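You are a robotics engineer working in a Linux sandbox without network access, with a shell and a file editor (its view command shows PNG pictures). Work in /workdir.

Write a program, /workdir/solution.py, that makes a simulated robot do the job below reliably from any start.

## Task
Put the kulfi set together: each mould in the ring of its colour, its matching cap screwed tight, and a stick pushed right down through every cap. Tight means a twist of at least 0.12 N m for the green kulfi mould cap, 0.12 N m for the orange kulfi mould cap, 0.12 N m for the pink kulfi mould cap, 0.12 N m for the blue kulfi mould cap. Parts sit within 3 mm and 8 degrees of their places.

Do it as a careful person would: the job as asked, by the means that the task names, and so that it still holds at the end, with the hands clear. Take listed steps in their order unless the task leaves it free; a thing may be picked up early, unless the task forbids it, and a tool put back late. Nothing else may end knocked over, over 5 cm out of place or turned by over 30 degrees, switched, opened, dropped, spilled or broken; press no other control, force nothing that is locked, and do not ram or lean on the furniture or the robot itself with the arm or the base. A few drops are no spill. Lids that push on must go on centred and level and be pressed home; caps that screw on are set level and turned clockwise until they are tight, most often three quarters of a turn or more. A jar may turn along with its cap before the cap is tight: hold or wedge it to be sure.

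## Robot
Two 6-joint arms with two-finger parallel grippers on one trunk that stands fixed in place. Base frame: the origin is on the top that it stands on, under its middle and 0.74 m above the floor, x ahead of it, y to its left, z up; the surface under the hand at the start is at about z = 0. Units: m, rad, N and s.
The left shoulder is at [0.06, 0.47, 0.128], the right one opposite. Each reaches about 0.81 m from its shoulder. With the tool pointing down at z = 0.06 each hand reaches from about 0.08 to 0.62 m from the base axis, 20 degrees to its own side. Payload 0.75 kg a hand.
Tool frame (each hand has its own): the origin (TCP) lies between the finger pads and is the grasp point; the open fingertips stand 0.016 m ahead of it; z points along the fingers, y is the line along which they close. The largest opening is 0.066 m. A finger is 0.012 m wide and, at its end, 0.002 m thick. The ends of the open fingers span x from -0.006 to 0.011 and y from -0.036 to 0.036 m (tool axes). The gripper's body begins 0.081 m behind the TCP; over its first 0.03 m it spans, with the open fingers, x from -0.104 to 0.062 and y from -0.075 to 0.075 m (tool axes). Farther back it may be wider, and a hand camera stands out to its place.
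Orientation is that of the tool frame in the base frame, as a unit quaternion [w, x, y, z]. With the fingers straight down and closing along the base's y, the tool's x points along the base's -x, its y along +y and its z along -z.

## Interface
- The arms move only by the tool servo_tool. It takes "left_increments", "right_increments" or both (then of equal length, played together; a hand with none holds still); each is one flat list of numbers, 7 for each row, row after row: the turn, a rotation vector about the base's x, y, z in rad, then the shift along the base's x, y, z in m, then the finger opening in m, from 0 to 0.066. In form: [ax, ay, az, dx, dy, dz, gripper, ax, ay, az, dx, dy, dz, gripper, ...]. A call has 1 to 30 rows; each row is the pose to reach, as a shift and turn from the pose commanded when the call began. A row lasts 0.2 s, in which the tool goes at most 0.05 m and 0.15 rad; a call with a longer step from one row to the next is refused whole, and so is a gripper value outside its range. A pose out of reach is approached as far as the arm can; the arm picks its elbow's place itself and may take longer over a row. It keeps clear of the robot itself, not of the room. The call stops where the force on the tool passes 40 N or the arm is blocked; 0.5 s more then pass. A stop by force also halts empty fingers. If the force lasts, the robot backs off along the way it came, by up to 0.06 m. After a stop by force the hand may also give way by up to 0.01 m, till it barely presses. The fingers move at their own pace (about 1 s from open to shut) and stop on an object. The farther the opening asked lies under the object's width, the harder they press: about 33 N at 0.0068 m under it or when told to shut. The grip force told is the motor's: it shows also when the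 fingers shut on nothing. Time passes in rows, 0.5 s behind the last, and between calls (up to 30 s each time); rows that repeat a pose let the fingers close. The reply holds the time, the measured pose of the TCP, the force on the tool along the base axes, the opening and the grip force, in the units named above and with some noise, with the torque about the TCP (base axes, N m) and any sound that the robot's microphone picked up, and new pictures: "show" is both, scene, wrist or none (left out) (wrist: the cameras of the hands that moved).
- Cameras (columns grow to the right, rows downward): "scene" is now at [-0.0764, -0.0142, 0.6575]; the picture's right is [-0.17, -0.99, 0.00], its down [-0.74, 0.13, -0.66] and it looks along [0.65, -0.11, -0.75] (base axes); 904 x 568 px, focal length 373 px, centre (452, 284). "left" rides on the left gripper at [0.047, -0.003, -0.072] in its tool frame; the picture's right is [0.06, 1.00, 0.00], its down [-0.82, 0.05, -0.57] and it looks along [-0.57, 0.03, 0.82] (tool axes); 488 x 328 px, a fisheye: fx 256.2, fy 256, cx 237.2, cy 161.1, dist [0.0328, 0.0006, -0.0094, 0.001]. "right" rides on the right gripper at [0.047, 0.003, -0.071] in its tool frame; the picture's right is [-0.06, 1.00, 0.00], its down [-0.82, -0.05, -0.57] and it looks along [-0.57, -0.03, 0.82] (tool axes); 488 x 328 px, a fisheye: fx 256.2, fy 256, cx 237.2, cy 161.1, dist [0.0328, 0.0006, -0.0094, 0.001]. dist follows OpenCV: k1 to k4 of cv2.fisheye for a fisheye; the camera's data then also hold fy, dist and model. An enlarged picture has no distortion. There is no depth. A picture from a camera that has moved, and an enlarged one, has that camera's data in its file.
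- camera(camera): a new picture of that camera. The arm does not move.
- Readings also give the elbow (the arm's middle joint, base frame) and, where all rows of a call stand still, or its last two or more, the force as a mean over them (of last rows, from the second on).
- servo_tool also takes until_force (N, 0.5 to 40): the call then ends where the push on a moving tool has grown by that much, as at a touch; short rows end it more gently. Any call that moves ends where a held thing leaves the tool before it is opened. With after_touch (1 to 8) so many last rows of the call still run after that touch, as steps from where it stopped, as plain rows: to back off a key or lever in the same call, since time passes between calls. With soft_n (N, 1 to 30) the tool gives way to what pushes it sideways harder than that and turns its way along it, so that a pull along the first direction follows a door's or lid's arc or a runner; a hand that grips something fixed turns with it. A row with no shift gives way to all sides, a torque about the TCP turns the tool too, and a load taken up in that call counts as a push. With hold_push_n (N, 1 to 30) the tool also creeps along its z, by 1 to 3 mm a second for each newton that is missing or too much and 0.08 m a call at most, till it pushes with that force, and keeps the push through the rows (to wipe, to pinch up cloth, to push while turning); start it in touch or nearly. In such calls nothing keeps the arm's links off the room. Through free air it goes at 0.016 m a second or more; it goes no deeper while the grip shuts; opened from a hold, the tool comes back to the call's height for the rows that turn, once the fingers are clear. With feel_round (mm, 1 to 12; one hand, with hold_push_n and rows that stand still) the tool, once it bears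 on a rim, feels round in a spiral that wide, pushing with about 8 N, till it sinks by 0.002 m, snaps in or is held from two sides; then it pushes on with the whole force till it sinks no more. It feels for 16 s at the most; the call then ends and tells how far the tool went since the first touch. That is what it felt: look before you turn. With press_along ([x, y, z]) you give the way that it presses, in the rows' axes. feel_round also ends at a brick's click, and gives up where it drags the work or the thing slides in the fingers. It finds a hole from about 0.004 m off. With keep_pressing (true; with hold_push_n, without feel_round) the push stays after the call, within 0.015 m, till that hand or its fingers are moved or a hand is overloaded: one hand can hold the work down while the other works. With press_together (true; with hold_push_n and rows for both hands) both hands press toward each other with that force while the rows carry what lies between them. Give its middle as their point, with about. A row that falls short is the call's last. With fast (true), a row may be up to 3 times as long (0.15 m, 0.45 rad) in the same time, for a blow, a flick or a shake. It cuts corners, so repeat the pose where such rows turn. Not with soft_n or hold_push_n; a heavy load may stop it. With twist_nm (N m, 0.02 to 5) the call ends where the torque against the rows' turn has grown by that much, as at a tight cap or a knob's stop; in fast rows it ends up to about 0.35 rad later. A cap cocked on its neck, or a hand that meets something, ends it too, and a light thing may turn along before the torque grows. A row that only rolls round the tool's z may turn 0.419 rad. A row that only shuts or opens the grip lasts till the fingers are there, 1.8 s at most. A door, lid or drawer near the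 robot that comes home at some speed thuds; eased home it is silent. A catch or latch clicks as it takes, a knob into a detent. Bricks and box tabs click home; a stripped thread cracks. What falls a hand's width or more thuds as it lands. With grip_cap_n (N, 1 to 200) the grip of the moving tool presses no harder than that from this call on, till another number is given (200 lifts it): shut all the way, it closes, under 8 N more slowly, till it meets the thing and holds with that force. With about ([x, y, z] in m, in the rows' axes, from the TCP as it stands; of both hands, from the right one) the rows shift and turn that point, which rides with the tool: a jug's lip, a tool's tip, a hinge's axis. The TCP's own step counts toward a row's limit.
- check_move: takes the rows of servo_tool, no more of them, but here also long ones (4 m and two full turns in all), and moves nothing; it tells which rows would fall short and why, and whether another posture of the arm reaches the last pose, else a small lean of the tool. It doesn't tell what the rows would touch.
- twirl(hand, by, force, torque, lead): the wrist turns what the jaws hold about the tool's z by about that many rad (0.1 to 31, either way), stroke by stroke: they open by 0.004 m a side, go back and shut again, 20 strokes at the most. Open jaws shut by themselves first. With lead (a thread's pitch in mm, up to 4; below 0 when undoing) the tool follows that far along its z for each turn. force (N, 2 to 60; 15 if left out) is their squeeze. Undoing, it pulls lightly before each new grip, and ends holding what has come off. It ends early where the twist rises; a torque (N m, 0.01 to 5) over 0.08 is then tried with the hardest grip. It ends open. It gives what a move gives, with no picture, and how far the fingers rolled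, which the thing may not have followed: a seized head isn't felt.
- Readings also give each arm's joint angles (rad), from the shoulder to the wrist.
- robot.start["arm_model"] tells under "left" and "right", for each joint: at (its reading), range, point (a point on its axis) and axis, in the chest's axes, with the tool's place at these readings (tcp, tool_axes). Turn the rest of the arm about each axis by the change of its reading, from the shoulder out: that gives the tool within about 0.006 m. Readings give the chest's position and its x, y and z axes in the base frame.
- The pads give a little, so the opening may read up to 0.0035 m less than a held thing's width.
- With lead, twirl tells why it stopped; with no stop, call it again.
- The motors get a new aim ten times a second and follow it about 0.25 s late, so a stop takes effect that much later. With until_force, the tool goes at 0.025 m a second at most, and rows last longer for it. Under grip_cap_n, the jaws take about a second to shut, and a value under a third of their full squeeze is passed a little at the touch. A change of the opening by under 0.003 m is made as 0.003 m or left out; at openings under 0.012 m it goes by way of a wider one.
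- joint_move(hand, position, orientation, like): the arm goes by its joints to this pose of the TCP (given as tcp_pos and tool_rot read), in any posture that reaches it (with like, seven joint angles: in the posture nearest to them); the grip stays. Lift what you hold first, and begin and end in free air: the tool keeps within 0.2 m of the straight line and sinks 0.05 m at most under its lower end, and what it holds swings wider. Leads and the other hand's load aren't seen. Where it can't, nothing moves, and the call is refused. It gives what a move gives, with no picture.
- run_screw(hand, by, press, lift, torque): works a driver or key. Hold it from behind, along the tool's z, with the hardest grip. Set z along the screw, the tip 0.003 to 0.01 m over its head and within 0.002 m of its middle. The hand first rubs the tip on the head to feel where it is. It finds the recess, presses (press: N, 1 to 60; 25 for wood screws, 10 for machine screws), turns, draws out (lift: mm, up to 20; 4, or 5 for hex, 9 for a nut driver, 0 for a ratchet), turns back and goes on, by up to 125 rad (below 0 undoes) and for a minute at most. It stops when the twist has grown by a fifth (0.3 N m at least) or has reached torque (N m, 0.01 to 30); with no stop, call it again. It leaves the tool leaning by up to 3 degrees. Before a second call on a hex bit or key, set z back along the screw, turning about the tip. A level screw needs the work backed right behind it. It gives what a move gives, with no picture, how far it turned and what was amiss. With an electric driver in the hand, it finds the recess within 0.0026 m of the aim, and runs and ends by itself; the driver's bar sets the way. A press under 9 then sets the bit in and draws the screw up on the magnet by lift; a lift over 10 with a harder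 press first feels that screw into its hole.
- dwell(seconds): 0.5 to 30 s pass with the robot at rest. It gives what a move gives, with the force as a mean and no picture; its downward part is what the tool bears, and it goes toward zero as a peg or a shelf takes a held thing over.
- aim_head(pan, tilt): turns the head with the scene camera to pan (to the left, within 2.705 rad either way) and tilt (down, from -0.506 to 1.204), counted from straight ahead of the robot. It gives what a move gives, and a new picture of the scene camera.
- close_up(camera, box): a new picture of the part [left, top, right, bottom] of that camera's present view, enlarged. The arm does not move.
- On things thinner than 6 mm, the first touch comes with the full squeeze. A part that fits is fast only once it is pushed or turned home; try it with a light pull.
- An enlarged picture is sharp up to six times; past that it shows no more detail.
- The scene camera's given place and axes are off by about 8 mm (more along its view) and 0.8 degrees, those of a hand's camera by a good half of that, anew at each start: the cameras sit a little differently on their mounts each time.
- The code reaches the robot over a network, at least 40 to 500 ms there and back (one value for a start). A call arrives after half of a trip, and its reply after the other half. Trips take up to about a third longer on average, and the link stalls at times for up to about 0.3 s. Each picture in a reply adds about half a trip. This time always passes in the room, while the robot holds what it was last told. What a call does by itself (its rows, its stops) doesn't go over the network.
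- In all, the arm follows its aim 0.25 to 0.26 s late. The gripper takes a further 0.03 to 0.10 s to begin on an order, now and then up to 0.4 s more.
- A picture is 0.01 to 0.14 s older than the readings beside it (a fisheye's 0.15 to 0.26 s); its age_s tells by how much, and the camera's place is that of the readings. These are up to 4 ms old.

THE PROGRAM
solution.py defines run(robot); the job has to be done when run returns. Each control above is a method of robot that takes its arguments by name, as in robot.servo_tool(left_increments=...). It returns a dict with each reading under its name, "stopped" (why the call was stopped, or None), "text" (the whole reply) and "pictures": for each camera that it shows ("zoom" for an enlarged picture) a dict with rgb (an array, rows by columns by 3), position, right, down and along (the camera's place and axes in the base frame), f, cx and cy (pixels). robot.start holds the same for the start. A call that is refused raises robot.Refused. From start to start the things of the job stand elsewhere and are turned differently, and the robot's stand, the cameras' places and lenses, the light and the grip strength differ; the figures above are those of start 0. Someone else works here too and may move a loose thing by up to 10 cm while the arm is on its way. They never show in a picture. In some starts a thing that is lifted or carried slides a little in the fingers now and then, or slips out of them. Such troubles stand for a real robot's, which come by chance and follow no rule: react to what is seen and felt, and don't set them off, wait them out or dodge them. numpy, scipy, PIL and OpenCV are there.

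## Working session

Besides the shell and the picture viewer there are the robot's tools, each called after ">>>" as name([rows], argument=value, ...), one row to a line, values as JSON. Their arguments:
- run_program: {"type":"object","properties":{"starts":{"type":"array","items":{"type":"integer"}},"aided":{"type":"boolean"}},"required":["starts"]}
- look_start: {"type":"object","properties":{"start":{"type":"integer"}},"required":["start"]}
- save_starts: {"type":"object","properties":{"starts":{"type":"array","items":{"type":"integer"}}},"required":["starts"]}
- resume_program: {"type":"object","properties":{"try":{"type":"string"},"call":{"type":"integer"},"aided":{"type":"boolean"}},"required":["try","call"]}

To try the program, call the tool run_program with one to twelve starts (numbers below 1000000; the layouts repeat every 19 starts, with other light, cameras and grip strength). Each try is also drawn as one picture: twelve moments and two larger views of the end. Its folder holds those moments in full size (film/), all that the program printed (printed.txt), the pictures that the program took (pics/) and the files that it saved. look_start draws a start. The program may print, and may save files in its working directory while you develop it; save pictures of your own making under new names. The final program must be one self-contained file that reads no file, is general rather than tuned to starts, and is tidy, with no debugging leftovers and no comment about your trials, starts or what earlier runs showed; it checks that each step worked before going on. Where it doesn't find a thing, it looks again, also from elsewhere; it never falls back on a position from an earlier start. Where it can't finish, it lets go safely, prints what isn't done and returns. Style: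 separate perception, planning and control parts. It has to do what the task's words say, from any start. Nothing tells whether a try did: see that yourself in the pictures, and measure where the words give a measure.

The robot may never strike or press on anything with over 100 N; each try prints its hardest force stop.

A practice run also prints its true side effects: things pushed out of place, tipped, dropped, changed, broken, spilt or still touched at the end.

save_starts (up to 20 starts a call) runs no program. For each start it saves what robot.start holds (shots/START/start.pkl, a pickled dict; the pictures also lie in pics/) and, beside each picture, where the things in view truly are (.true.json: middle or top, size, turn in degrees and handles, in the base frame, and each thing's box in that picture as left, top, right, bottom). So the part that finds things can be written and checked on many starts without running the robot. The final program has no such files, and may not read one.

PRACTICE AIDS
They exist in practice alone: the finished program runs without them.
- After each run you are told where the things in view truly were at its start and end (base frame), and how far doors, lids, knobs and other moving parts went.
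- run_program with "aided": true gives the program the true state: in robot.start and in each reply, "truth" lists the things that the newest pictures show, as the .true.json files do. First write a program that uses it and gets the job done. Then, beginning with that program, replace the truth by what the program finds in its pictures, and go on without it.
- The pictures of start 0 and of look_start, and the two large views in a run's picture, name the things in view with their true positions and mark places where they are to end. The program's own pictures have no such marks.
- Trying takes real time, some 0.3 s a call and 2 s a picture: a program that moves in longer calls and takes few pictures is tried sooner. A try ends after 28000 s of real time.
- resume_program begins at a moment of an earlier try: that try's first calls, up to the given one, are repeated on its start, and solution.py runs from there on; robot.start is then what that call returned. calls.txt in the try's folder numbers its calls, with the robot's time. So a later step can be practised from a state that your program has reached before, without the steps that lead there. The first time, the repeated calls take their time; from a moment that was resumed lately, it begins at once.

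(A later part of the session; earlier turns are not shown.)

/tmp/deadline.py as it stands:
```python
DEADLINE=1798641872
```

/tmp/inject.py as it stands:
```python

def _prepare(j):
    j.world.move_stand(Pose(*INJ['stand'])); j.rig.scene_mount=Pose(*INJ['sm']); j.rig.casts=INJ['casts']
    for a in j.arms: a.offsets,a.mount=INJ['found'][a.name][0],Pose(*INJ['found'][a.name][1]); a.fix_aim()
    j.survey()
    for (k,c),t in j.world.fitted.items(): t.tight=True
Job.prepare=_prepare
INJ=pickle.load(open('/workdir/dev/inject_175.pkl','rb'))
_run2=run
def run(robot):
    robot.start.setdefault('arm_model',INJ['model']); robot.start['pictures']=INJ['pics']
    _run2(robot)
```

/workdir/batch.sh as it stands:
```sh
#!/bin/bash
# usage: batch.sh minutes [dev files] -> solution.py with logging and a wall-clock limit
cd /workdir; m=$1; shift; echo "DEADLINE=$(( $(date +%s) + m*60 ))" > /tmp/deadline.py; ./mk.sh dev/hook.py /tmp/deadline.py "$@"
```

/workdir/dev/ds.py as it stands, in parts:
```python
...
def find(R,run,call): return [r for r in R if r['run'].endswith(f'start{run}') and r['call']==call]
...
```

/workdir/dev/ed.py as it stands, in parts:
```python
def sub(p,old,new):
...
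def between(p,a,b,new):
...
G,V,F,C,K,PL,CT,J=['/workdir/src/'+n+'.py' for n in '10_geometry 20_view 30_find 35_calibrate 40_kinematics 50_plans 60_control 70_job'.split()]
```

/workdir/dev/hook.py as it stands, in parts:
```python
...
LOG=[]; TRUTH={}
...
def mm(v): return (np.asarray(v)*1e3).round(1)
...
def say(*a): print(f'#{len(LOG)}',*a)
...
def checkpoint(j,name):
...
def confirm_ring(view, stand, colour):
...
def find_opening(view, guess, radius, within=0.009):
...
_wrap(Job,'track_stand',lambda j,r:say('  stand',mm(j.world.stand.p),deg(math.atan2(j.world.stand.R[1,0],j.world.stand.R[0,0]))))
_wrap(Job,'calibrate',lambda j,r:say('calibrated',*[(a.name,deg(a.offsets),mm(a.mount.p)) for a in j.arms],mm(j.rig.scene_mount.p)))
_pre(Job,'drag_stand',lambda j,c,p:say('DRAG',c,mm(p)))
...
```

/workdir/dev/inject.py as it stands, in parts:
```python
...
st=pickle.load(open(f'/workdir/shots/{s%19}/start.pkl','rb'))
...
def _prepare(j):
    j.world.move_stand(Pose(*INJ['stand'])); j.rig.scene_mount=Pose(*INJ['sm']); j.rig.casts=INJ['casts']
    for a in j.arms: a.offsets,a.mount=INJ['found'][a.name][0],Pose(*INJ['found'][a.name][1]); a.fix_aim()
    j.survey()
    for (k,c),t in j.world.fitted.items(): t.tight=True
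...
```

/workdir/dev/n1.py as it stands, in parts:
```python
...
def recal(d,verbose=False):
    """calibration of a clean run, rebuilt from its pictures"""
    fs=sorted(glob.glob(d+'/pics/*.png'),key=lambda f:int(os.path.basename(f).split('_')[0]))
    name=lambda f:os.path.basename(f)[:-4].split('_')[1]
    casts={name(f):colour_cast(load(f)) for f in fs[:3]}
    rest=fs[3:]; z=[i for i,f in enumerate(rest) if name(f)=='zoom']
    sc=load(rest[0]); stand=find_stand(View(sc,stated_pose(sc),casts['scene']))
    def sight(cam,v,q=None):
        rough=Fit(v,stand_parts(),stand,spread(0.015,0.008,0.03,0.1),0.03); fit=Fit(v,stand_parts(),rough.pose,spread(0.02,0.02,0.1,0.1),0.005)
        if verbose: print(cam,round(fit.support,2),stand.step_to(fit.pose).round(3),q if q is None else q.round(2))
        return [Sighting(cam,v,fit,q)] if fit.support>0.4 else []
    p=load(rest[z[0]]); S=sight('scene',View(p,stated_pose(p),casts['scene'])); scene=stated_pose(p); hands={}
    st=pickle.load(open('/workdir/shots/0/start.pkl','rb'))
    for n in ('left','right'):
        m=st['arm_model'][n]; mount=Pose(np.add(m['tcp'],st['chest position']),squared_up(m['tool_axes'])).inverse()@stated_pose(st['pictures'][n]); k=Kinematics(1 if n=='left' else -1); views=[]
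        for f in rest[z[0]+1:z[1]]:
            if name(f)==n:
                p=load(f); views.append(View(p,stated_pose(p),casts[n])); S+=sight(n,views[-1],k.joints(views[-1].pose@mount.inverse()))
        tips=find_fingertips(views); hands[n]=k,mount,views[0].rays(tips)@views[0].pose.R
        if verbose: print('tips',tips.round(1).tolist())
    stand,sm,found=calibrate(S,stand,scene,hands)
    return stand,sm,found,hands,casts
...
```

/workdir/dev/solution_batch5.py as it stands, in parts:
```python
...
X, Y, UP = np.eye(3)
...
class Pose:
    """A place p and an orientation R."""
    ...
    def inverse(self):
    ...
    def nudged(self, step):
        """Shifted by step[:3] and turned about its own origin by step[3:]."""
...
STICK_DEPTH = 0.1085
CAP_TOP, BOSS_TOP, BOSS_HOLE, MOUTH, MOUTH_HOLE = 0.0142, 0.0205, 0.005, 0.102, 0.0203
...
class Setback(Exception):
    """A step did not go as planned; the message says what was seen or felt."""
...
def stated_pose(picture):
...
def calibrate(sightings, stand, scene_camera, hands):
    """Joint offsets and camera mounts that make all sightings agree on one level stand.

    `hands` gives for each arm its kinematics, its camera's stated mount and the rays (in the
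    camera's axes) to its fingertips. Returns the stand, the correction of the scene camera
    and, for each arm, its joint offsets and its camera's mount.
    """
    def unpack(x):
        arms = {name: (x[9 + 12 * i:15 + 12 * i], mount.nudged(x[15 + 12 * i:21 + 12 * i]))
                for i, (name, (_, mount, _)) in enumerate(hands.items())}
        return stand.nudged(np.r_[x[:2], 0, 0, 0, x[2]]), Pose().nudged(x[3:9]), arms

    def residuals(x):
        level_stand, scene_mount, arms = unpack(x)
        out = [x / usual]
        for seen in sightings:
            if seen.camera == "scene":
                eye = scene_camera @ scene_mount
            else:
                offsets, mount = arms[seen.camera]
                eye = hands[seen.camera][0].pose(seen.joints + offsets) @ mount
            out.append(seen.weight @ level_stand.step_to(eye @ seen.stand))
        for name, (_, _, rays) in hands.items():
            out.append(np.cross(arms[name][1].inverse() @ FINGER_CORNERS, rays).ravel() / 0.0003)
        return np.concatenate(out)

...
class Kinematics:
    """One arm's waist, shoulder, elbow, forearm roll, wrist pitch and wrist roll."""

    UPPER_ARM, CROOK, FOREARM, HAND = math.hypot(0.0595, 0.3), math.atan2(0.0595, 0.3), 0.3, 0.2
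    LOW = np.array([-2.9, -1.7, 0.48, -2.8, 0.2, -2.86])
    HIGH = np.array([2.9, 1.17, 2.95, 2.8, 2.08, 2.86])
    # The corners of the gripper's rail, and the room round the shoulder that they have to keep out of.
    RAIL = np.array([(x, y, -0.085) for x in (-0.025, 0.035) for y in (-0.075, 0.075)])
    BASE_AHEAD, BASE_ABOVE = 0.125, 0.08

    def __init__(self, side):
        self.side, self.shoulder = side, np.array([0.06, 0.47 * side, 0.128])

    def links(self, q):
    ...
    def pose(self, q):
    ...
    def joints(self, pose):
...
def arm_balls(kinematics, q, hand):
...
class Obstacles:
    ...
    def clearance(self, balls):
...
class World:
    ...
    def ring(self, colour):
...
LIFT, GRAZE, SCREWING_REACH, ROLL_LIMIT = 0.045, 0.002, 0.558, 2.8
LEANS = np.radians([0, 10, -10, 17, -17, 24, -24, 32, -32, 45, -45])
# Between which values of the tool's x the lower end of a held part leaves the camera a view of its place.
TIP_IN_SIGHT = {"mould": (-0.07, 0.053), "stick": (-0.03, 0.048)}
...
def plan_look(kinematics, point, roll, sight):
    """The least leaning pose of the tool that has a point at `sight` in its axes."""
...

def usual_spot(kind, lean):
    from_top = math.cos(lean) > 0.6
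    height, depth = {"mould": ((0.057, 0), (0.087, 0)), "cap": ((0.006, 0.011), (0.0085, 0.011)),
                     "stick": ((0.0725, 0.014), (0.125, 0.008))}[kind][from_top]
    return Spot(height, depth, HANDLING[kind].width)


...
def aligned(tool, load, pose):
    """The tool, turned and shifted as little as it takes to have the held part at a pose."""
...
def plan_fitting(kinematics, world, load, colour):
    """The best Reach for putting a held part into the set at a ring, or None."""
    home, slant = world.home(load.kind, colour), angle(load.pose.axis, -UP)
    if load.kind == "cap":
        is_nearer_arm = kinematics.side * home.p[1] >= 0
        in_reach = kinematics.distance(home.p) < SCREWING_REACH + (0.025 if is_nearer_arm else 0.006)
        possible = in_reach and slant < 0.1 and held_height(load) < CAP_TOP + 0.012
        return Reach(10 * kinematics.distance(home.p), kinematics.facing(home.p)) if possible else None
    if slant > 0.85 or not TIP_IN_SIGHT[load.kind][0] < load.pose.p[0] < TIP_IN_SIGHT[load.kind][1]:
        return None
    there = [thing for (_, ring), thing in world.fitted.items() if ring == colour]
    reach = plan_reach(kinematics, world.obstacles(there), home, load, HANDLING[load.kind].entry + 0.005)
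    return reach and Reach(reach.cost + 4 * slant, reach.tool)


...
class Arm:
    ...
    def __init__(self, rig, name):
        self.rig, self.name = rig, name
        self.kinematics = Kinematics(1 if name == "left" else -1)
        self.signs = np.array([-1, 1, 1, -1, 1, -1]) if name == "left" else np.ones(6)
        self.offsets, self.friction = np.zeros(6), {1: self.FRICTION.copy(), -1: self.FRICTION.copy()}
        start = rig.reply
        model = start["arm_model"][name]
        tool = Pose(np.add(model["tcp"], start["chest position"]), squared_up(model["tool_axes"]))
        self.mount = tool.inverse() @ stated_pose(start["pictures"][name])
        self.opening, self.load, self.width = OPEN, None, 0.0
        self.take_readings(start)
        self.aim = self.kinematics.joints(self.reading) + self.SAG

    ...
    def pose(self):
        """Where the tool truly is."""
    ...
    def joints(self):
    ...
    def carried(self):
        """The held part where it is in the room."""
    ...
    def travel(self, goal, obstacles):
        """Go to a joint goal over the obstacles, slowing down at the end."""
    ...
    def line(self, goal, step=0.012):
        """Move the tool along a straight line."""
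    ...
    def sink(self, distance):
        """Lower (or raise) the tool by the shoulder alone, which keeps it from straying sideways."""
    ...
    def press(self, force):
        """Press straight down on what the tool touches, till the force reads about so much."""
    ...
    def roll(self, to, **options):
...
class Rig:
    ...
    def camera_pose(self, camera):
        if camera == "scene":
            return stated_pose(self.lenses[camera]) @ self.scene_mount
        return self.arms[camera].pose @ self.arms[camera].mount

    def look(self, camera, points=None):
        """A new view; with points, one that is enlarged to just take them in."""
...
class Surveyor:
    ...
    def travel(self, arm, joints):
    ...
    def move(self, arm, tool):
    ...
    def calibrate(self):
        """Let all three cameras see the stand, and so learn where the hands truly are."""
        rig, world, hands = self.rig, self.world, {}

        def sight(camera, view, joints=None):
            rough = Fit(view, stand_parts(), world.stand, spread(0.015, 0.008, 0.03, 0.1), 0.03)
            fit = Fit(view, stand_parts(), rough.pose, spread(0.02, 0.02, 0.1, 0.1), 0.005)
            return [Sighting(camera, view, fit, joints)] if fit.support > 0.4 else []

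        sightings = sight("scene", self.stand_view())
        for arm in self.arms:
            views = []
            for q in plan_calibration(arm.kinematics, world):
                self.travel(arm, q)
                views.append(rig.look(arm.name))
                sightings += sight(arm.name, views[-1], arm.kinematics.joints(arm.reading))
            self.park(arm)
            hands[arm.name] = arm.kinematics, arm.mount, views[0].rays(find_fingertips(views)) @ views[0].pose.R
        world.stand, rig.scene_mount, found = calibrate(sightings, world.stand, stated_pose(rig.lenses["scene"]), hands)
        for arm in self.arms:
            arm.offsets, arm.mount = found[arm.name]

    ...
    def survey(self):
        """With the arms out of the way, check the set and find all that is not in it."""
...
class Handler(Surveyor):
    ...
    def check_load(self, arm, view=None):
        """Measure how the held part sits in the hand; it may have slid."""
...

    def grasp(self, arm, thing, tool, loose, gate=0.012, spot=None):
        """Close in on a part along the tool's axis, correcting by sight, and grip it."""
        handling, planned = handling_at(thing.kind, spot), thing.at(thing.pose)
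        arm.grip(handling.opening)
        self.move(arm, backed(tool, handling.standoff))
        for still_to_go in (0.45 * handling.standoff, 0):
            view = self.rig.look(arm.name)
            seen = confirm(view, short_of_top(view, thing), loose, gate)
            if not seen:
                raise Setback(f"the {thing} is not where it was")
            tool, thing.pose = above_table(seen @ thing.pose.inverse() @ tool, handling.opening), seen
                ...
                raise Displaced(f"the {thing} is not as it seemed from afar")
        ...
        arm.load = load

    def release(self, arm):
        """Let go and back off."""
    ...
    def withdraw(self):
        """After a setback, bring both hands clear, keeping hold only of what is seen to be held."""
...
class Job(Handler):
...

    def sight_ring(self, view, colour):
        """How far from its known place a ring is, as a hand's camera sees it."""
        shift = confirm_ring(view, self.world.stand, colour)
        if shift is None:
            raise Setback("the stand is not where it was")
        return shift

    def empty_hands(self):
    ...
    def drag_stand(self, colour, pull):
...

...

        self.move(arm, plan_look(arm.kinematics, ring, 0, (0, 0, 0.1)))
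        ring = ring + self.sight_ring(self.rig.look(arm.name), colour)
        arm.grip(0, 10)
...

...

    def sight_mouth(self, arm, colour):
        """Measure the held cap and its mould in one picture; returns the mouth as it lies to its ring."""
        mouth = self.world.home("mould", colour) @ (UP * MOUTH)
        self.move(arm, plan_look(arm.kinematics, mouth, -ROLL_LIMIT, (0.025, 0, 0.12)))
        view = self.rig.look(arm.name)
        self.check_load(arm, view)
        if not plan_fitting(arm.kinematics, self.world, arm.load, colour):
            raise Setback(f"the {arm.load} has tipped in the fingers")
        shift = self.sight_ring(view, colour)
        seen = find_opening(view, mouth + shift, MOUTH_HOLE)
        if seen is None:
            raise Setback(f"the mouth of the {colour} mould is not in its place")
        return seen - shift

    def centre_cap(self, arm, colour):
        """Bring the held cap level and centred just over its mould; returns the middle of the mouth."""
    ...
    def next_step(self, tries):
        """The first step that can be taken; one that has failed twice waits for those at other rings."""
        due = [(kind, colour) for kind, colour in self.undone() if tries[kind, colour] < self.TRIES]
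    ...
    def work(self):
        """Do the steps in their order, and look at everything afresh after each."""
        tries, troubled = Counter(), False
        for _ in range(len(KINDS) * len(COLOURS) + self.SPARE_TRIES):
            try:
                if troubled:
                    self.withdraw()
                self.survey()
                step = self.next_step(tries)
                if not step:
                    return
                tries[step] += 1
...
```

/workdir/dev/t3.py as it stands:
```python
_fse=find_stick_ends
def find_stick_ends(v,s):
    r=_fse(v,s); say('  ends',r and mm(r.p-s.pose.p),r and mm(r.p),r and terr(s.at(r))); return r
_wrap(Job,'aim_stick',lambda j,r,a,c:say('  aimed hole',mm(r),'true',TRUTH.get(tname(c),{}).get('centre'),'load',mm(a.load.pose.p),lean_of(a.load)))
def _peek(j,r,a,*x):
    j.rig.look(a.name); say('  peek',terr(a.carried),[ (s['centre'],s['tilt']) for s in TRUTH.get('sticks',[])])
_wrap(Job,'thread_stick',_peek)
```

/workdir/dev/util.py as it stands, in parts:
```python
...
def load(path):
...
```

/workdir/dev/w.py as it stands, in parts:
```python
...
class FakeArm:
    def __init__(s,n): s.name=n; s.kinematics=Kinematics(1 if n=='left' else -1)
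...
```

```bash
cd /workdir && cp -r src src_bak_batch5 && cat > /tmp/e.py <<'EOF'
exec(open('/workdir/dev/ed.py').read())
# the camera's mount belongs to the arm's geometry
sub(K,'''    """One arm's waist, shoulder, elbow, forearm roll, wrist pitch and wrist roll."""
''','''    """One arm's waist, shoulder, elbow, forearm roll, wrist pitch and wrist roll, and its camera's mount."""
''')
sub(K,'''    def __init__(self, side):
        self.side, self.shoulder = side, np.array([0.06, 0.47 * side, 0.128])
''','''    def __init__(self, side, mount):
        self.side, self.shoulder, self.mount = side, np.array([0.06, 0.47 * side, 0.128]), mount
''')
sub(CT,'''        self.kinematics = Kinematics(1 if name == "left" else -1)
''','')
sub(CT,'''        self.mount = tool.inverse() @ stated_pose(start["pictures"][name])
''','''        self.kinematics = Kinematics(1 if name == "left" else -1, tool.inverse() @ stated_pose(start["pictures"][name]))
''')
sub(CT,'self.arms[camera].pose @ self.arms[camera].mount','self.arms[camera].pose @ self.arms[camera].kinematics.mount')
sub(J,'hands[arm.name] = arm.kinematics, arm.mount, views','hands[arm.name] = arm.kinematics, views')
sub(J,'arm.offsets, arm.mount = found','arm.offsets, arm.kinematics.mount = found')
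sub(C,'''    `hands` gives for each arm its kinematics, its camera's stated mount and the rays (in the
    camera's axes) to its fingertips. Returns the stand, the correction of the scene camera
    and, for each arm, its joint offsets and its camera's mount.
''','''    `hands` gives for each arm its kinematics and the rays (in its camera's axes) to its fingertips.
    Returns the stand, the correction of the scene camera and, for each arm, its joint offsets and
    its camera's mount.
''')
sub(C,'''mount.nudged(x[15 + 12 * i:21 + 12 * i]))
                for i, (name, (_, mount, _)) in enumerate(hands.items())}''','''kinematics.mount.nudged(x[15 + 12 * i:21 + 12 * i]))
                for i, (name, (kinematics, _)) in enumerate(hands.items())}''')
sub(C,'for name, (_, _, rays) in hands.items():','for name, (_, rays) in hands.items():')
between(PL,'# Between which values','MEETING','')
sub(PL,'''    if slant > 0.85 or not TIP_IN_SIGHT[load.kind][0] < load.pose.p[0] < TIP_IN_SIGHT[load.kind][1]:
''','''    tip_in_sight = -0.03 < load.pose.p[0] < kinematics.mount.p[0] + {"mould": 0.006, "stick": 0.001}[load.kind]
    if slant > 0.85 or not (tip_in_sight or (load.kind == "mould" and load.pose.p[0] < 0)):
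''')
sub(PL,'''    tip_in_sight = -0.03 < load.pose.p[0] < kinematics.mount.p[0] + {"mould": 0.006, "stick": 0.001}[load.kind]
    if slant > 0.85 or not (tip_in_sight or (load.kind == "mould" and load.pose.p[0] < 0)):
''','''    tip_in_sight = -0.03 < load.pose.p[0] < kinematics.mount.p[0] + 0.001
    if slant > 0.85 or (load.kind == "stick" and not tip_in_sight):
''')
sub(PL,'''def usual_spot(''','''def plan_side_looks(kinematics, world, point, roll, hand):
    """Joint poses from which the hand's camera sees a point beside what the hand holds, one for each side."""
    obstacles = world.obstacles(table=True)
    for side in (1, -1):
        for distance in (0.13, 0.16, 0.19):
            q = kinematics.joints(plan_look(kinematics, point, roll, (0.01, 0.075 * side, distance)))
            if obstacles.clearance(arm_balls(kinematics, q, hand)) > 0.03:
                yield q
                break


def usual_spot(''')
sub(F,'''def find_stick_ends(''','''def find_mouth(view, stand, colour, home):
    """The middle of a mould's mouth, as it lies to its ring, or None."""
    shift = confirm_ring(view, stand, colour)
    seen = None if shift is None else find_opening(view, home + shift, MOUTH_HOLE)
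    return None if seen is None else seen - shift


def find_stick_ends(''')
sub(J,'''    def grasp(self, arm''','''    def sight_past_load(self, arm, point, find):
        """Measure the held part and `find` what is at a point, stepping aside if need be; None if it isn't there."""
        view, station = self.rig.look(arm.name), arm.joints
        self.check_load(arm, view)
        found = find(view)
        if found is not None:
            return found
        for q in plan_side_looks(arm.kinematics, self.world, point, station[5], arm.balls):
            self.travel(arm, q)
            found = find(self.rig.look(arm.name))
            if found is not None:
                self.travel(arm, station)
                break
        return found

    def grasp(self, arm''')
sub(J,'''        view = self.rig.look(arm.name)
        self.check_load(arm, view)
        tool = aligned(reach.tool, arm.load, world.home("mould", colour) + self.sight_ring(view, colour))
''','''        shift = self.sight_past_load(arm, world.ring(colour), lambda view: confirm_ring(view, world.stand, colour))
        if shift is None:
            raise Setback(f"the {colour} ring is not where it was")
        tool = aligned(reach.tool, arm.load, world.home("mould", colour) + shift)
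''')
between(J,'''    def sight_mouth(''','''    def centre_cap(''','''    def sight_mouth(self, arm, colour):
        """Measure the held cap and its mould; returns the mouth as it lies to its ring."""
        home = self.world.home("mould", colour) @ (UP * MOUTH)
        self.move(arm, plan_look(arm.kinematics, home, -ROLL_LIMIT, (0.025, 0, 0.12)))
        mouth = self.sight_past_load(arm, home, lambda view: find_mouth(view, self.world.stand, colour, home))
        if mouth is None:
            raise Setback(f"the mouth of the {colour} mould is not where it was")
        if not plan_fitting(arm.kinematics, self.world, arm.load, colour):
            raise Setback(f"the {arm.load} has tipped in the fingers")
        return mouth

''')
sub(J,'''    def sight_ring(self, view, colour):
        """How far from its known place a ring is, as a hand's camera sees it."""
        shift = confirm_ring(view, self.world.stand, colour)
        if shift is None:
            raise Setback("the stand is not where it was")
''','''    def sight_ring(self, arm, colour):
        """How far from its known place a ring is, as a hand's camera sees it."""
        shift = confirm_ring(self.rig.look(arm.name), self.world.stand, colour)
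        if shift is None:
            raise Setback(f"the {colour} ring is not where it was")
''')
s=open(J).read().replace('self.sight_ring(self.rig.look(arm.name), colour)','self.sight_ring(arm, colour)'); open(J,'w').write(s)
# a step that has failed twice starts again from the table
sub(J,'''        tries, troubled = Counter(), False
''','''        tries, step, troubled = Counter(), None, False
''')
sub(J,'''                    self.withdraw()
                self.survey()
''','''                    self.withdraw()
                    if tries[step] % 2 == 0:
                        self.empty_hands()
                self.survey()
''')
sub(J,'''        """Do the steps in their order, and look at everything afresh after each."""
''','''        """Do the steps in their order, and look at everything afresh after each.

        A step that has failed twice is begun anew, with its part taken up from the table again.
        """
''')
sub(J,'''        """The first step that can be taken; one that has failed twice waits for those at other rings."""''','''        """The first step that can be taken; one that has failed twice waits for those at other rings."""''')
EOF
python /tmp/e.py
sed -i 's/Kinematics(1 if n==.left. else -1)/Kinematics(1 if n=="left" else -1,Pose([0.047,0,-0.072]))/' dev/w.py dev/n1.py
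sed -i 's/hands\[n\]=k,mount,views/k.mount=mount; hands[n]=k,mount,views/; s/calibrate(S,stand,scene,hands)/calibrate(S,stand,scene,{n:(h[0],h[2]) for n,h in hands.items()})/' dev/n1.py
sed -i 's/mm(a.mount.p)/mm(a.kinematics.mount.p)/' dev/hook.py; sed -i 's/a.offsets,a.mount=/a.offsets,a.kinematics.mount=/' dev/inject.py
python dev/inject.py runs/035_start175
cat >> dev/t3.py <<'EOF'
def _push(self, arm, tool, hole):
    try:
        for depth in STICK_DEPTH * np.array([0.3, 0.65, 0.96]):
            if arm.carried.pose.p[2] > hole[2] - depth:
                arm.line(aligned(tool, arm.load, Pose(hole - UP * depth)), 0.008)
                say('  pushed',mm(arm.carried.pose.p-hole),st(arm))
                if depth<0.04: _peek(self,None,arm); checkpoint(self,'peek%d'%len(LOG))
        arm.sink(arm.carried.pose.p[2] - hole[2] + STICK_DEPTH + 0.008)
        arm.press(0)
    finally:
        self.release(arm)
Job.push_stick=_push
EOF
./batch.sh 75 dev/t3.py /tmp/inject.py; grep -n "\.mount" src/*.py
```

```text
2353 solution.py
src/35_calibrate.py:19:        arms = {name: (x[9 + 12 * i:15 + 12 * i], kinematics.mount.nudged(x[15 + 12 * i:21 + 12 * i]))
src/40_kinematics.py:23:        self.side, self.shoulder, self.mount = side, np.array([0.06, 0.47 * side, 0.128]), mount
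src/50_plans.py:141:    tip_in_sight = -0.03 < load.pose.p[0] < kinematics.mount.p[0] + 0.001
src/60_control.py:211:        return self.arms[camera].pose @ self.arms[camera].kinematics.mount
src/70_job.py:85:            arm.offsets, arm.kinematics.mount = found[arm.name]
```

>>> resume_program(try="035_start175", call=613, aided=true)

```text
start 175: the program ran to its end; ended at 1523 s after 126 calls; force stops 0; side effects: none; picture: runs/037_start175/film.png
truly, at the start (base frame, m): kulfi stand middle [0.392, -0.071, 0.034], turned -74.0 degrees; green kulfi mould middle [0.483, -0.316, 0.051], turned -87.0 degrees; kulfi stick middle [0.184, 0.02, 0.079], turned -74.0 degrees; orange kulfi mould middle [0.37, 0.183, 0.051], turned -112.0 degrees; kulfi stick middle [0.194, -0.015, 0.079], turned -74.0 degrees; pink kulfi mould middle [0.441, 0.325, 0.051], turned -109.0 degrees; kulfi stick middle [0.204, -0.049, 0.079], turned -74.0 degrees; blue kulfi mould middle [0.405, -0.342, 0.051], turned -116.0 degrees; kulfi stick middle [0.214, -0.084, 0.079], turned -74.0 degrees; green kulfi mould cap middle [0.15, 0.154, 0.01], turned 162.0 degrees; orange kulfi mould cap middle [0.336, -0.488, 0.01], turned -67.0 degrees; pink kulfi mould cap middle [0.236, -0.379, 0.01], turned 59.0 degrees; blue kulfi mould cap middle [0.265, 0.339, 0.01], turned 111.0 degrees; stick block middle [0.196, -0.031, 0.018], turned -74.0 degrees; leaflet middle [0.648, 0.018, 0.133], turned -85.0 degrees
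truly, at the end (base frame, m): kulfi stand middle [0.392, -0.07, 0.034], turned -74.0 degrees; green kulfi mould middle [0.359, 0.047, 0.061], turned -80.0 degrees; kulfi stick middle [0.36, 0.047, 0.087], turned -94.0 degrees; orange kulfi mould middle [0.379, -0.032, 0.061], turned -38.0 degrees; kulfi stick middle [0.425, -0.184, 0.087], turned -113.0 degrees; pink kulfi mould middle [0.404, -0.107, 0.061], turned -25.0 degrees; kulfi stick middle [0.404, -0.108, 0.087], turned 6.0 degrees; blue kulfi mould middle [0.426, -0.184, 0.061], turned -67.0 degrees; kulfi stick middle [0.379, -0.033, 0.087], turned -104.0 degrees; green kulfi mould cap middle [0.359, 0.047, 0.111], turned 128.0 degrees; orange kulfi mould cap middle [0.379, -0.032, 0.111], turned 78.0 degrees; pink kulfi mould cap middle [0.404, -0.107, 0.111], turned 143.0 degrees; blue kulfi mould cap middle [0.426, -0.184, 0.111], turned 155.0 degrees
```

```bash
cd /workdir; grep -v "^ *$" runs/037_start175/printed.txt | grep -v "stack\|headopening\|checkpoint\|  stand" | cut -c1-250 | head -90
```

```text
#5 parts ['ws^216,-84', 'ws^207,-51', 'ws^196,-14'] done 5 fitted 9 leaflet [660.  16.   0.] None block [199.8 -30.7   0. ]
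#7 parts ['ws^196,-14', 'ws^215,-84', 'ws^195,-50'] done 9 fitted 9 leaflet [660.  16.   0.] None block [200.1 -30.6   0. ]
#7 ==== DO fit_stick orange t 1306.0 real 2312
#12   see stick OK moved [0.4 5.  1.4] turn 0.8 sup1 0.09 share 0.98 err ([3.3, -4.8, 0.9], 'tilt', 2.6, 2)
#15   see stick OK moved [-0.2  6.8  0.5] turn 0.2 sup1 0.10 share 0.96 err ([3.1, -5.0, 1.4], 'tilt', 2.7, 2)
#17 grasped right stick pad [ 3.5 -0.1  8.5] lean (16.9, -0.1) gap 0.0046 q [ 1.12  0.08  1.79  0.16  1.05 -0.48] lead [  3.6  -9.7   1.5   1.4 -10.7  -1.9] est [  7.8  -8.3 -10.3  13.5  -5.6  -6.1]
#20   see stick OK moved [ 0.3 13.6 -3.2] turn 6.1 sup1 0.07 share 0.95 err ([2.9, 7.9, -2.5], 'tilt', 4.6, 2)
#20   in hand right stick pad [-3.4 -0.4 13.7] lean (10.8, -0.5) gap 0.0046
#24   see stick OK moved [-0.3 -1.1 -2.6] turn 4.4 sup1 0.12 share 0.99 err ([7.3, 4.5, -6.6], 'tilt', 4.0, 3)
#24   in hand right stick pad [-5.8 -0.3 17. ] lean (15.2, -0.1) gap 0.0046
#24   ends [-0.9 -1.4  0.2] [368.2 -37.5 132.3] ([6.9, 3.8, -6.5], 'tilt', 4.7, 3)
#24   opening 0.005 score 0.46 [384.8 -30.8 121.5] [0.8 1.8 0. ]
#24   aimed hole [384.8 -30.8 121.5] true [0.381, -0.03, 0.111] load [ 28.5  -0.1 137.1] (15.8, -0.1)
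#27   see stick OK moved [-0.9 -1.7  2.3] turn 1.3 sup1 0.10 share 0.97 err ([6.1, 2.4, -4.2], 'tilt', 0.5, 1)
#27   in hand right stick pad [-3.2 -0.4 13.9] lean (14.5, -0.1) gap 0.0046
#27   ends [-0.3 -0.4  0.1] [369.9 -27.3 131.4] ([6.0, 2.2, -4.1], 'tilt', 0.4, 1)
#27   opening 0.005 score 0.47 [384.8 -30.8 121.5] [0.8 1.8 0. ]
#27   aimed hole [384.8 -30.8 121.5] true [0.381, -0.03, 0.111] load [ 28.6  -0.2 134.7] (14.7, -0.1)
#33   trim 0.5
#34   sink 16.8 z 245.0 xy [384.4 -32.5] q6 -0.07 F [1.3 1.3 3.3] T [-0.07  0.02  0.02] gap 0.0046 tip [385.7 -30.6 107.3]
#34 threaded [384.8 -30.8 121.5] tip [385.7 -30.6 107.3] z 245.0 xy [384.4 -32.5] q6 -0.07 F [1.3 1.3 3.3] T [-0.07  0.02  0.02] gap 0.0046
#36   peek ([5.8, 1.1, -3.3], 'tilt', 1.9, 1) [([0.36, 0.047, 0.087], 0), ([0.193, -0.014, 0.079], 2), ([0.203, -0.049, 0.079], 2), ([0.381, -0.03, 0.182], 1)]
#37   pushed [ -0.1   1.1 -37.2] z 221.9 xy [381.7 -34.5] q6 -0.07 F [5.8 7.7 3.6] T [-0.08  0.04 -0.12] gap 0.0046
#39   peek ([6.1, 2.6, -3.5], 'tilt', 0.4, 1) [([0.36, 0.047, 0.087], 0), ([0.193, -0.014, 0.079], 2), ([0.203, -0.049, 0.079], 2), ([0.379, -0.032, 0.16], 1)]
#40   pushed [ -0.3   2.1 -69.2] z 189.9 xy [380.8 -34.2] q6 -0.08 F [5.2 7.  1.7] T [-0.06  0.05 -0.04] gap 0.0046
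#41   pushed [  -0.8    1.4 -101.2] z 157.8 xy [379.9 -35.4] q6 -0.08 F [5.  6.9 1. ] T [-0.04  0.07 -0.05] gap 0.0046
#42   sink 15.3 z 147.4 xy [380.9 -34.8] q6 -0.08 F [-4.1 -5.2  4.7] T [-0.02 -0.06 -0.01] gap 0.0046 tip [383.7 -31.1   9.8]
#43 releasing stick [383.9 -30.9   9.8] tilt 0.8 z 147.4 xy [381.  -34.6] q6 -0.08 F [-2.8 -2.1  0.3] T [ 0.06 -0.11 -0.01] gap 0.0046
#45 released right
#49 parts ['ws^196,-15', 'ws^206,-52'] done 10 fitted 10 leaflet [660.  16.   0.] [0.648, 0.018, 0.133] block [200.4 -31.1   0. ]
#49 ==== DO fit_stick pink t 1382.8 real 2458
#53   see stick OK moved [2.1 6.5 1.1] turn 1.0 sup1 0.04 share 1.00 err ([3.4, -3.1, 0.6], 'tilt', 2.7, 2)
#56   see stick OK moved [0.7 6.5 0.3] turn 1.0 sup1 0.07 share 0.99 err ([1.9, -3.2, 0.9], 'tilt', 3.2, 2)
#59 grasped right stick pad [1.7 0.3 8.6] lean (-0.2, 0.3) gap 0.0046 q [ 1.21  0.36  1.38  0.04  1.46 -0.04] lead [ -2.3  -9.1   1.2   0.6 -10.4   4.3] est [ -5.8  -7.8 -11.6  -9.3 -12.    4.1]
#62   see stick OK moved [ 3.   9.6 -5.9] turn 4.2 sup1 0.09 share 0.99 err ([4.9, 4.4, -5.4], 'tilt', 2.8, 2)
#62   in hand right stick pad [-4.9 -0.4 14.1] lean (-4.4, -0.4) gap 0.0046
#66   see stick OK moved [ 0.9 -0.2  1.1] turn 0.5 sup1 0.09 share 0.98 err ([0.5, 0.8, -5.2], 'tilt', 0.5, 1)
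#66   in hand right stick pad [-4.4 -0.3 13. ] lean (-3.9, -0.1) gap 0.0046
#66   ends [ 1.6 -1.   0.3] [ 400.8 -119.1  138.5] ([1.3, 0.3, -5.0], 'tilt', 1.2, 1)
#66   opening 0.005 score 0.53 [ 405.2 -107.3  121.5] [-1.2  2.2  0. ]
#66   aimed hole [ 405.2 -107.3  121.5] true [0.403, -0.107, 0.111] load [-11.   -0.1 137.6] (-3.2, -0.1)
#69   see stick OK moved [-1.1  0.7  0.7] turn 1.6 sup1 0.08 share 0.98 err ([-0.4, 0.7, -4.1], 'tilt', 1.7, 0)
#69   in hand right stick pad [-3.9 -0.3 12.2] lean (-4.8, 0.1) gap 0.0046
#69   ends [ 3.7 -2.2  3.7] [ 396.5 -115.2  141.2] ([1.5, -0.4, -0.3], 'tilt', 0.2, 0)
#69   opening 0.005 score 0.53 [ 405.4 -107.1  121.5] [-1.   2.4  0. ]
#69   aimed hole [ 405.4 -107.1  121.5] true [0.403, -0.107, 0.111] load [ -9.9  -0.3 133.3] (-3.1, -0.0)
#72   trim 0.7
#73   sink 22.1 z 239.5 xy [ 411.2 -104.9] q6 -1.84 F [-5.3 -6.5 -4.7] T [ 0.05 -0.04 -0.01] gap 0.0046 tip [ 405.8 -107.3  106. ]
#73 threaded [ 405.4 -107.1  121.5] tip [ 405.8 -107.3  106. ] z 239.5 xy [ 411.2 -104.9] q6 -1.84 F [-5.3 -6.5 -4.7] T [ 0.05 -0.04 -0.01] gap 0.0046
#75   peek ([1.6, -0.5, -0.1], 'tilt', 2.6, 2) [([0.36, 0.047, 0.087], 0), ([0.193, -0.015, 0.079], 2), ([0.406, -0.105, 0.177], 2), ([0.379, -0.033, 0.087], 0)]
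#76   pushed [  0.7   0.6 -37. ] z 218.1 xy [ 409. -107.] q6 -1.83 F [8.  8.3 3.1] T [-0.04  0.05  0.05] gap 0.0046
#78   peek ([1.5, 0.0, -0.1], 'tilt', 0.4, 0) [([0.36, 0.047, 0.087], 0), ([0.193, -0.015, 0.079], 2), ([0.405, -0.106, 0.157], 0), ([0.379, -0.033, 0.087], 0)]
#79   pushed [  0.6   0.4 -70.8] z 184.3 xy [ 408.3 -107.7] q6 -1.82 F [6.5 7.2 1.5] T [-0.09  0.02  0.03] gap 0.0046
#80   pushed [  -0.3   -0.8 -103.9] z 151.2 xy [ 407.3 -108.9] q6 -1.81 F [5.5 6.6 2.2] T [-0.12  0.    0.02] gap 0.0046
#81   sink 12.6 z 146.8 xy [ 408.2 -108. ] q6 -1.81 F [-4.5 -3.6  7.6] T [0.12 0.12 0.  ] gap 0.0046 tip [ 405.8 -107.4   13.2]
#82 releasing stick [ 406.5 -106.9   13.3] tilt 0.3 z 146.9 xy [ 408.7 -107.7] q6 -1.81 F [1.2 2.2 3.3] T [-0.05  0.23  0.  ] gap 0.0046
#84 released right
#88 parts ['ws^196,-16'] done 11 fitted 11 leaflet [660.  16.   0.] [0.648, 0.018, 0.133] block [199.9 -32.8   0. ]
#88 ==== DO fit_stick blue t 1453.0 real 2581
#92   see stick OK moved [1.5 7.9 0.7] turn 1.1 sup1 0.06 share 1.00 err ([3.8, -0.2, 0.2], 'tilt', 2.0, 2)
#95   see stick OK moved [ 0.9  6.9 -0.3] turn 0.3 sup1 0.07 share 0.97 err ([3.6, -0.2, -0.1], 'tilt', 2.3, 2)
#97 grasped right stick pad [3.1 0.2 6.6] lean (0.3, 0.2) gap 0.0046 q [ 1.26  0.43  1.27  0.04  1.44 -0.06] lead [ -3.6 -11.5  -5.4  -0.8  -5.5  -2.8] est [  7.2 -10.3 -17.4  10.8 -25.6  -4.8]
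#100   see stick OK moved [ 1.5  5.4 -2.6] turn 1.2 sup1 0.11 share 0.99 err ([4.4, 3.1, -3.5], 'tilt', 2.7, 2)
#100   in hand right stick pad [-1.5 -0.3  9.1] lean (-0.9, -0.1) gap 0.0046
#104   see stick OK moved [-0.3 -0.4  0.5] turn 0.3 sup1 0.11 share 0.96 err ([4.7, 0.0, -4.7], 'tilt', 0.2, 0)
#104   in hand right stick pad [-1.3 -0.3  8.6] lean (-0.7, 0.0) gap 0.0046
#104   ends [-0.1 -0.   0.3] [ 426.9 -177.1  139.1] ([4.6, -0.0, -4.4], 'tilt', 0.2, 0)
#104   opening 0.005 score 0.48 [ 430.1 -184.9  121.5] [1.4 1.4 0. ]
#104   aimed hole [ 430.1 -184.9  121.5] true [0.427, -0.184, 0.111] load [ -2.6  -0.4 133.3] (-0.6, 0.0)
#107   see stick OK moved [-0.1 -0.1 -0. ] turn 0.1 sup1 0.11 share 0.96 err ([4.2, -0.1, -4.7], 'tilt', 0.3, 0)
#107   in hand right stick pad [-1.  -0.3  8.3] lean (-0.7, 0.0) gap 0.0046
#107   ends [0.  0.  0.4] [ 425.4 -173.8  137.2] ([4.2, -0.1, -4.3], 'tilt', 0.3, 0)
#107   opening 0.005 score 0.48 [ 429.9 -185.1  121.5] [1.2 1.2 0. ]
#107   aimed hole [ 429.9 -185.1  121.5] true [0.427, -0.184, 0.111] load [ -2.6  -0.3 132.9] (-0.8, 0.0)
#109   trim 0.8
#110   sink 22.6 z 242.8 xy [ 434.4 -181.3] q6 0.04 F [-0.7 -0.1  0.7] T [-0.03  0.11  0.02] gap 0.0046 tip [ 431.1 -184.6  109.9]
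#110 threaded [ 429.9 -185.1  121.5] tip [ 431.1 -184.6  109.9] z 242.8 xy [ 434.4 -181.3] q6 0.04 F [-0.7 -0.1  0.7] T [-0.03  0.11  0.02] gap 0.0046
#112   peek ([3.7, -0.4, -4.0], 'tilt', 2.3, 2) [([0.36, 0.047, 0.087], 0), ([0.43, -0.182, 0.186], 2), ([0.404, -0.108, 0.087], 0), ([0.379, -0.033, 0.087], 0)]
#113   pushed [  0.8  -0.3 -33.6] z 220.9 xy [ 430. -185.] q6 0.04 F [6.9 5.6 3. ] T [-0.06  0.01  0.  ] gap 0.0046
#115   peek ([4.5, -0.4, -3.2], 'tilt', 0.4, 0) [([0.36, 0.047, 0.087], 0), ([0.426, -0.185, 0.164], 0), ([0.404, -0.108, 0.087], 0), ([0.379, -0.033, 0.087], 0)]
#116   pushed [  0.7  -0.2 -70. ] z 184.5 xy [ 429.3 -185.3] q6 0.04 F [6. 5. 3.] T [-0.08  0.07  0.04] gap 0.0046
#117   pushed [  -0.     2.8 -102.8] z 151.6 xy [ 428.8 -183.6] q6 0.04 F [0.  1.1 2.1] T [-0.06  0.01 -0.02] gap 0.0046
#118   sink 13.7 z 142.9 xy [ 429.1 -183.4] q6 0.04 F [-5.1 -3.8  4.9] T [ 0.08 -0.01  0.  ] gap 0.0046 tip [ 428.1 -183.7    9.9]
#119 releasing stick [ 428.6 -183.3   10. ] tilt 0.8 z 143.0 xy [ 429.5 -183.2] q6 0.04 F [-0.1  0.3  2.8] T [-0.12  0.13  0.  ] gap 0.0046
#121 released right
#125 parts [] done 12 fitted 12 leaflet [660.  16.   0.] [0.648, 0.018, 0.133] block [200.3 -32.9   0. ]
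#125 withdraw
The kulfi set is put together
```

```bash
cd /workdir; ls; ls src dev | head -100; wc -l src/*; cat mk.sh batch.sh
```

```text
__pycache__
batch.sh
dev
mk.sh
mont.py
pics
runs
shots
solution.py
src
src_bak_batch5
src_bak_ctx10
src_bak_ctx11
src_bak_ctx4
src_bak_ctx5
src_bak_ctx7
src_bak_ctx8
src_bak_ctx9
start0
v
dev:
a1.py
a2.py
a3.py
a4.py
audit.py
b1.py
c1.py
c2.py
c3.py
c4.py
c5.py
c6.py
c7.py
cal.pkl
collect.py
cx.py
d1.py
ds.py
e1.py
e10.py
e11.py
e12.py
e13.py
e14.py
e15.py
e2.py
e3.py
e4.py
e5.py
e6.py
e7.py
e8.py
e9.py
ed.py
f1.py
f2.py
f3.py
f4.py
g1.py
g2.py
g3.py
g4.py
h1.py
h2.py
h3.py
h4.py
hook.py
inject.py
inject_175.pkl
k1.py
k2.py
k3.py
k4.py
k5.py
k6.py
k7.py
k8.py
k9.py
kin.py
lib0.py
lib1.py
m1.py
m2.py
m3.py
m4.py
m5.py
m6.py
map_body.py
mc.py
mc2.py
n1.py
n2.py
off.py
p.py
q1.py
q2.py
q3.py
q4.py
r1.py
r2.py
r3.py
r4.py
r5.py
r6.py
replay.py
s.py
slips.py
solution_batch4.py
solution_batch5.py
stats.py
t1.py
t2.py
t3.py
util.py
vis0.py
w.py

src:
10_geometry.py
   166 src/10_geometry.py
   220 src/20_view.py
   327 src/30_find.py
    41 src/35_calibrate.py
   269 src/40_kinematics.py
   321 src/50_plans.py
   223 src/60_control.py
   602 src/70_job.py
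    14 src/90_run.py
  2183 total
#!/bin/bash
# usage: mk.sh [dev files...]  -> solution.py
cd /workdir; cat src/*.py "$@" > solution.py; python -m py_compile solution.py && wc -l solution.py
#!/bin/bash
# usage: batch.sh minutes [dev files] -> solution.py with logging and a wall-clock limit
cd /workdir; m=$1; shift; echo "DEADLINE=$(( $(date +%s) + m*60 ))" > /tmp/deadline.py; ./mk.sh dev/hook.py /tmp/deadline.py "$@"
```

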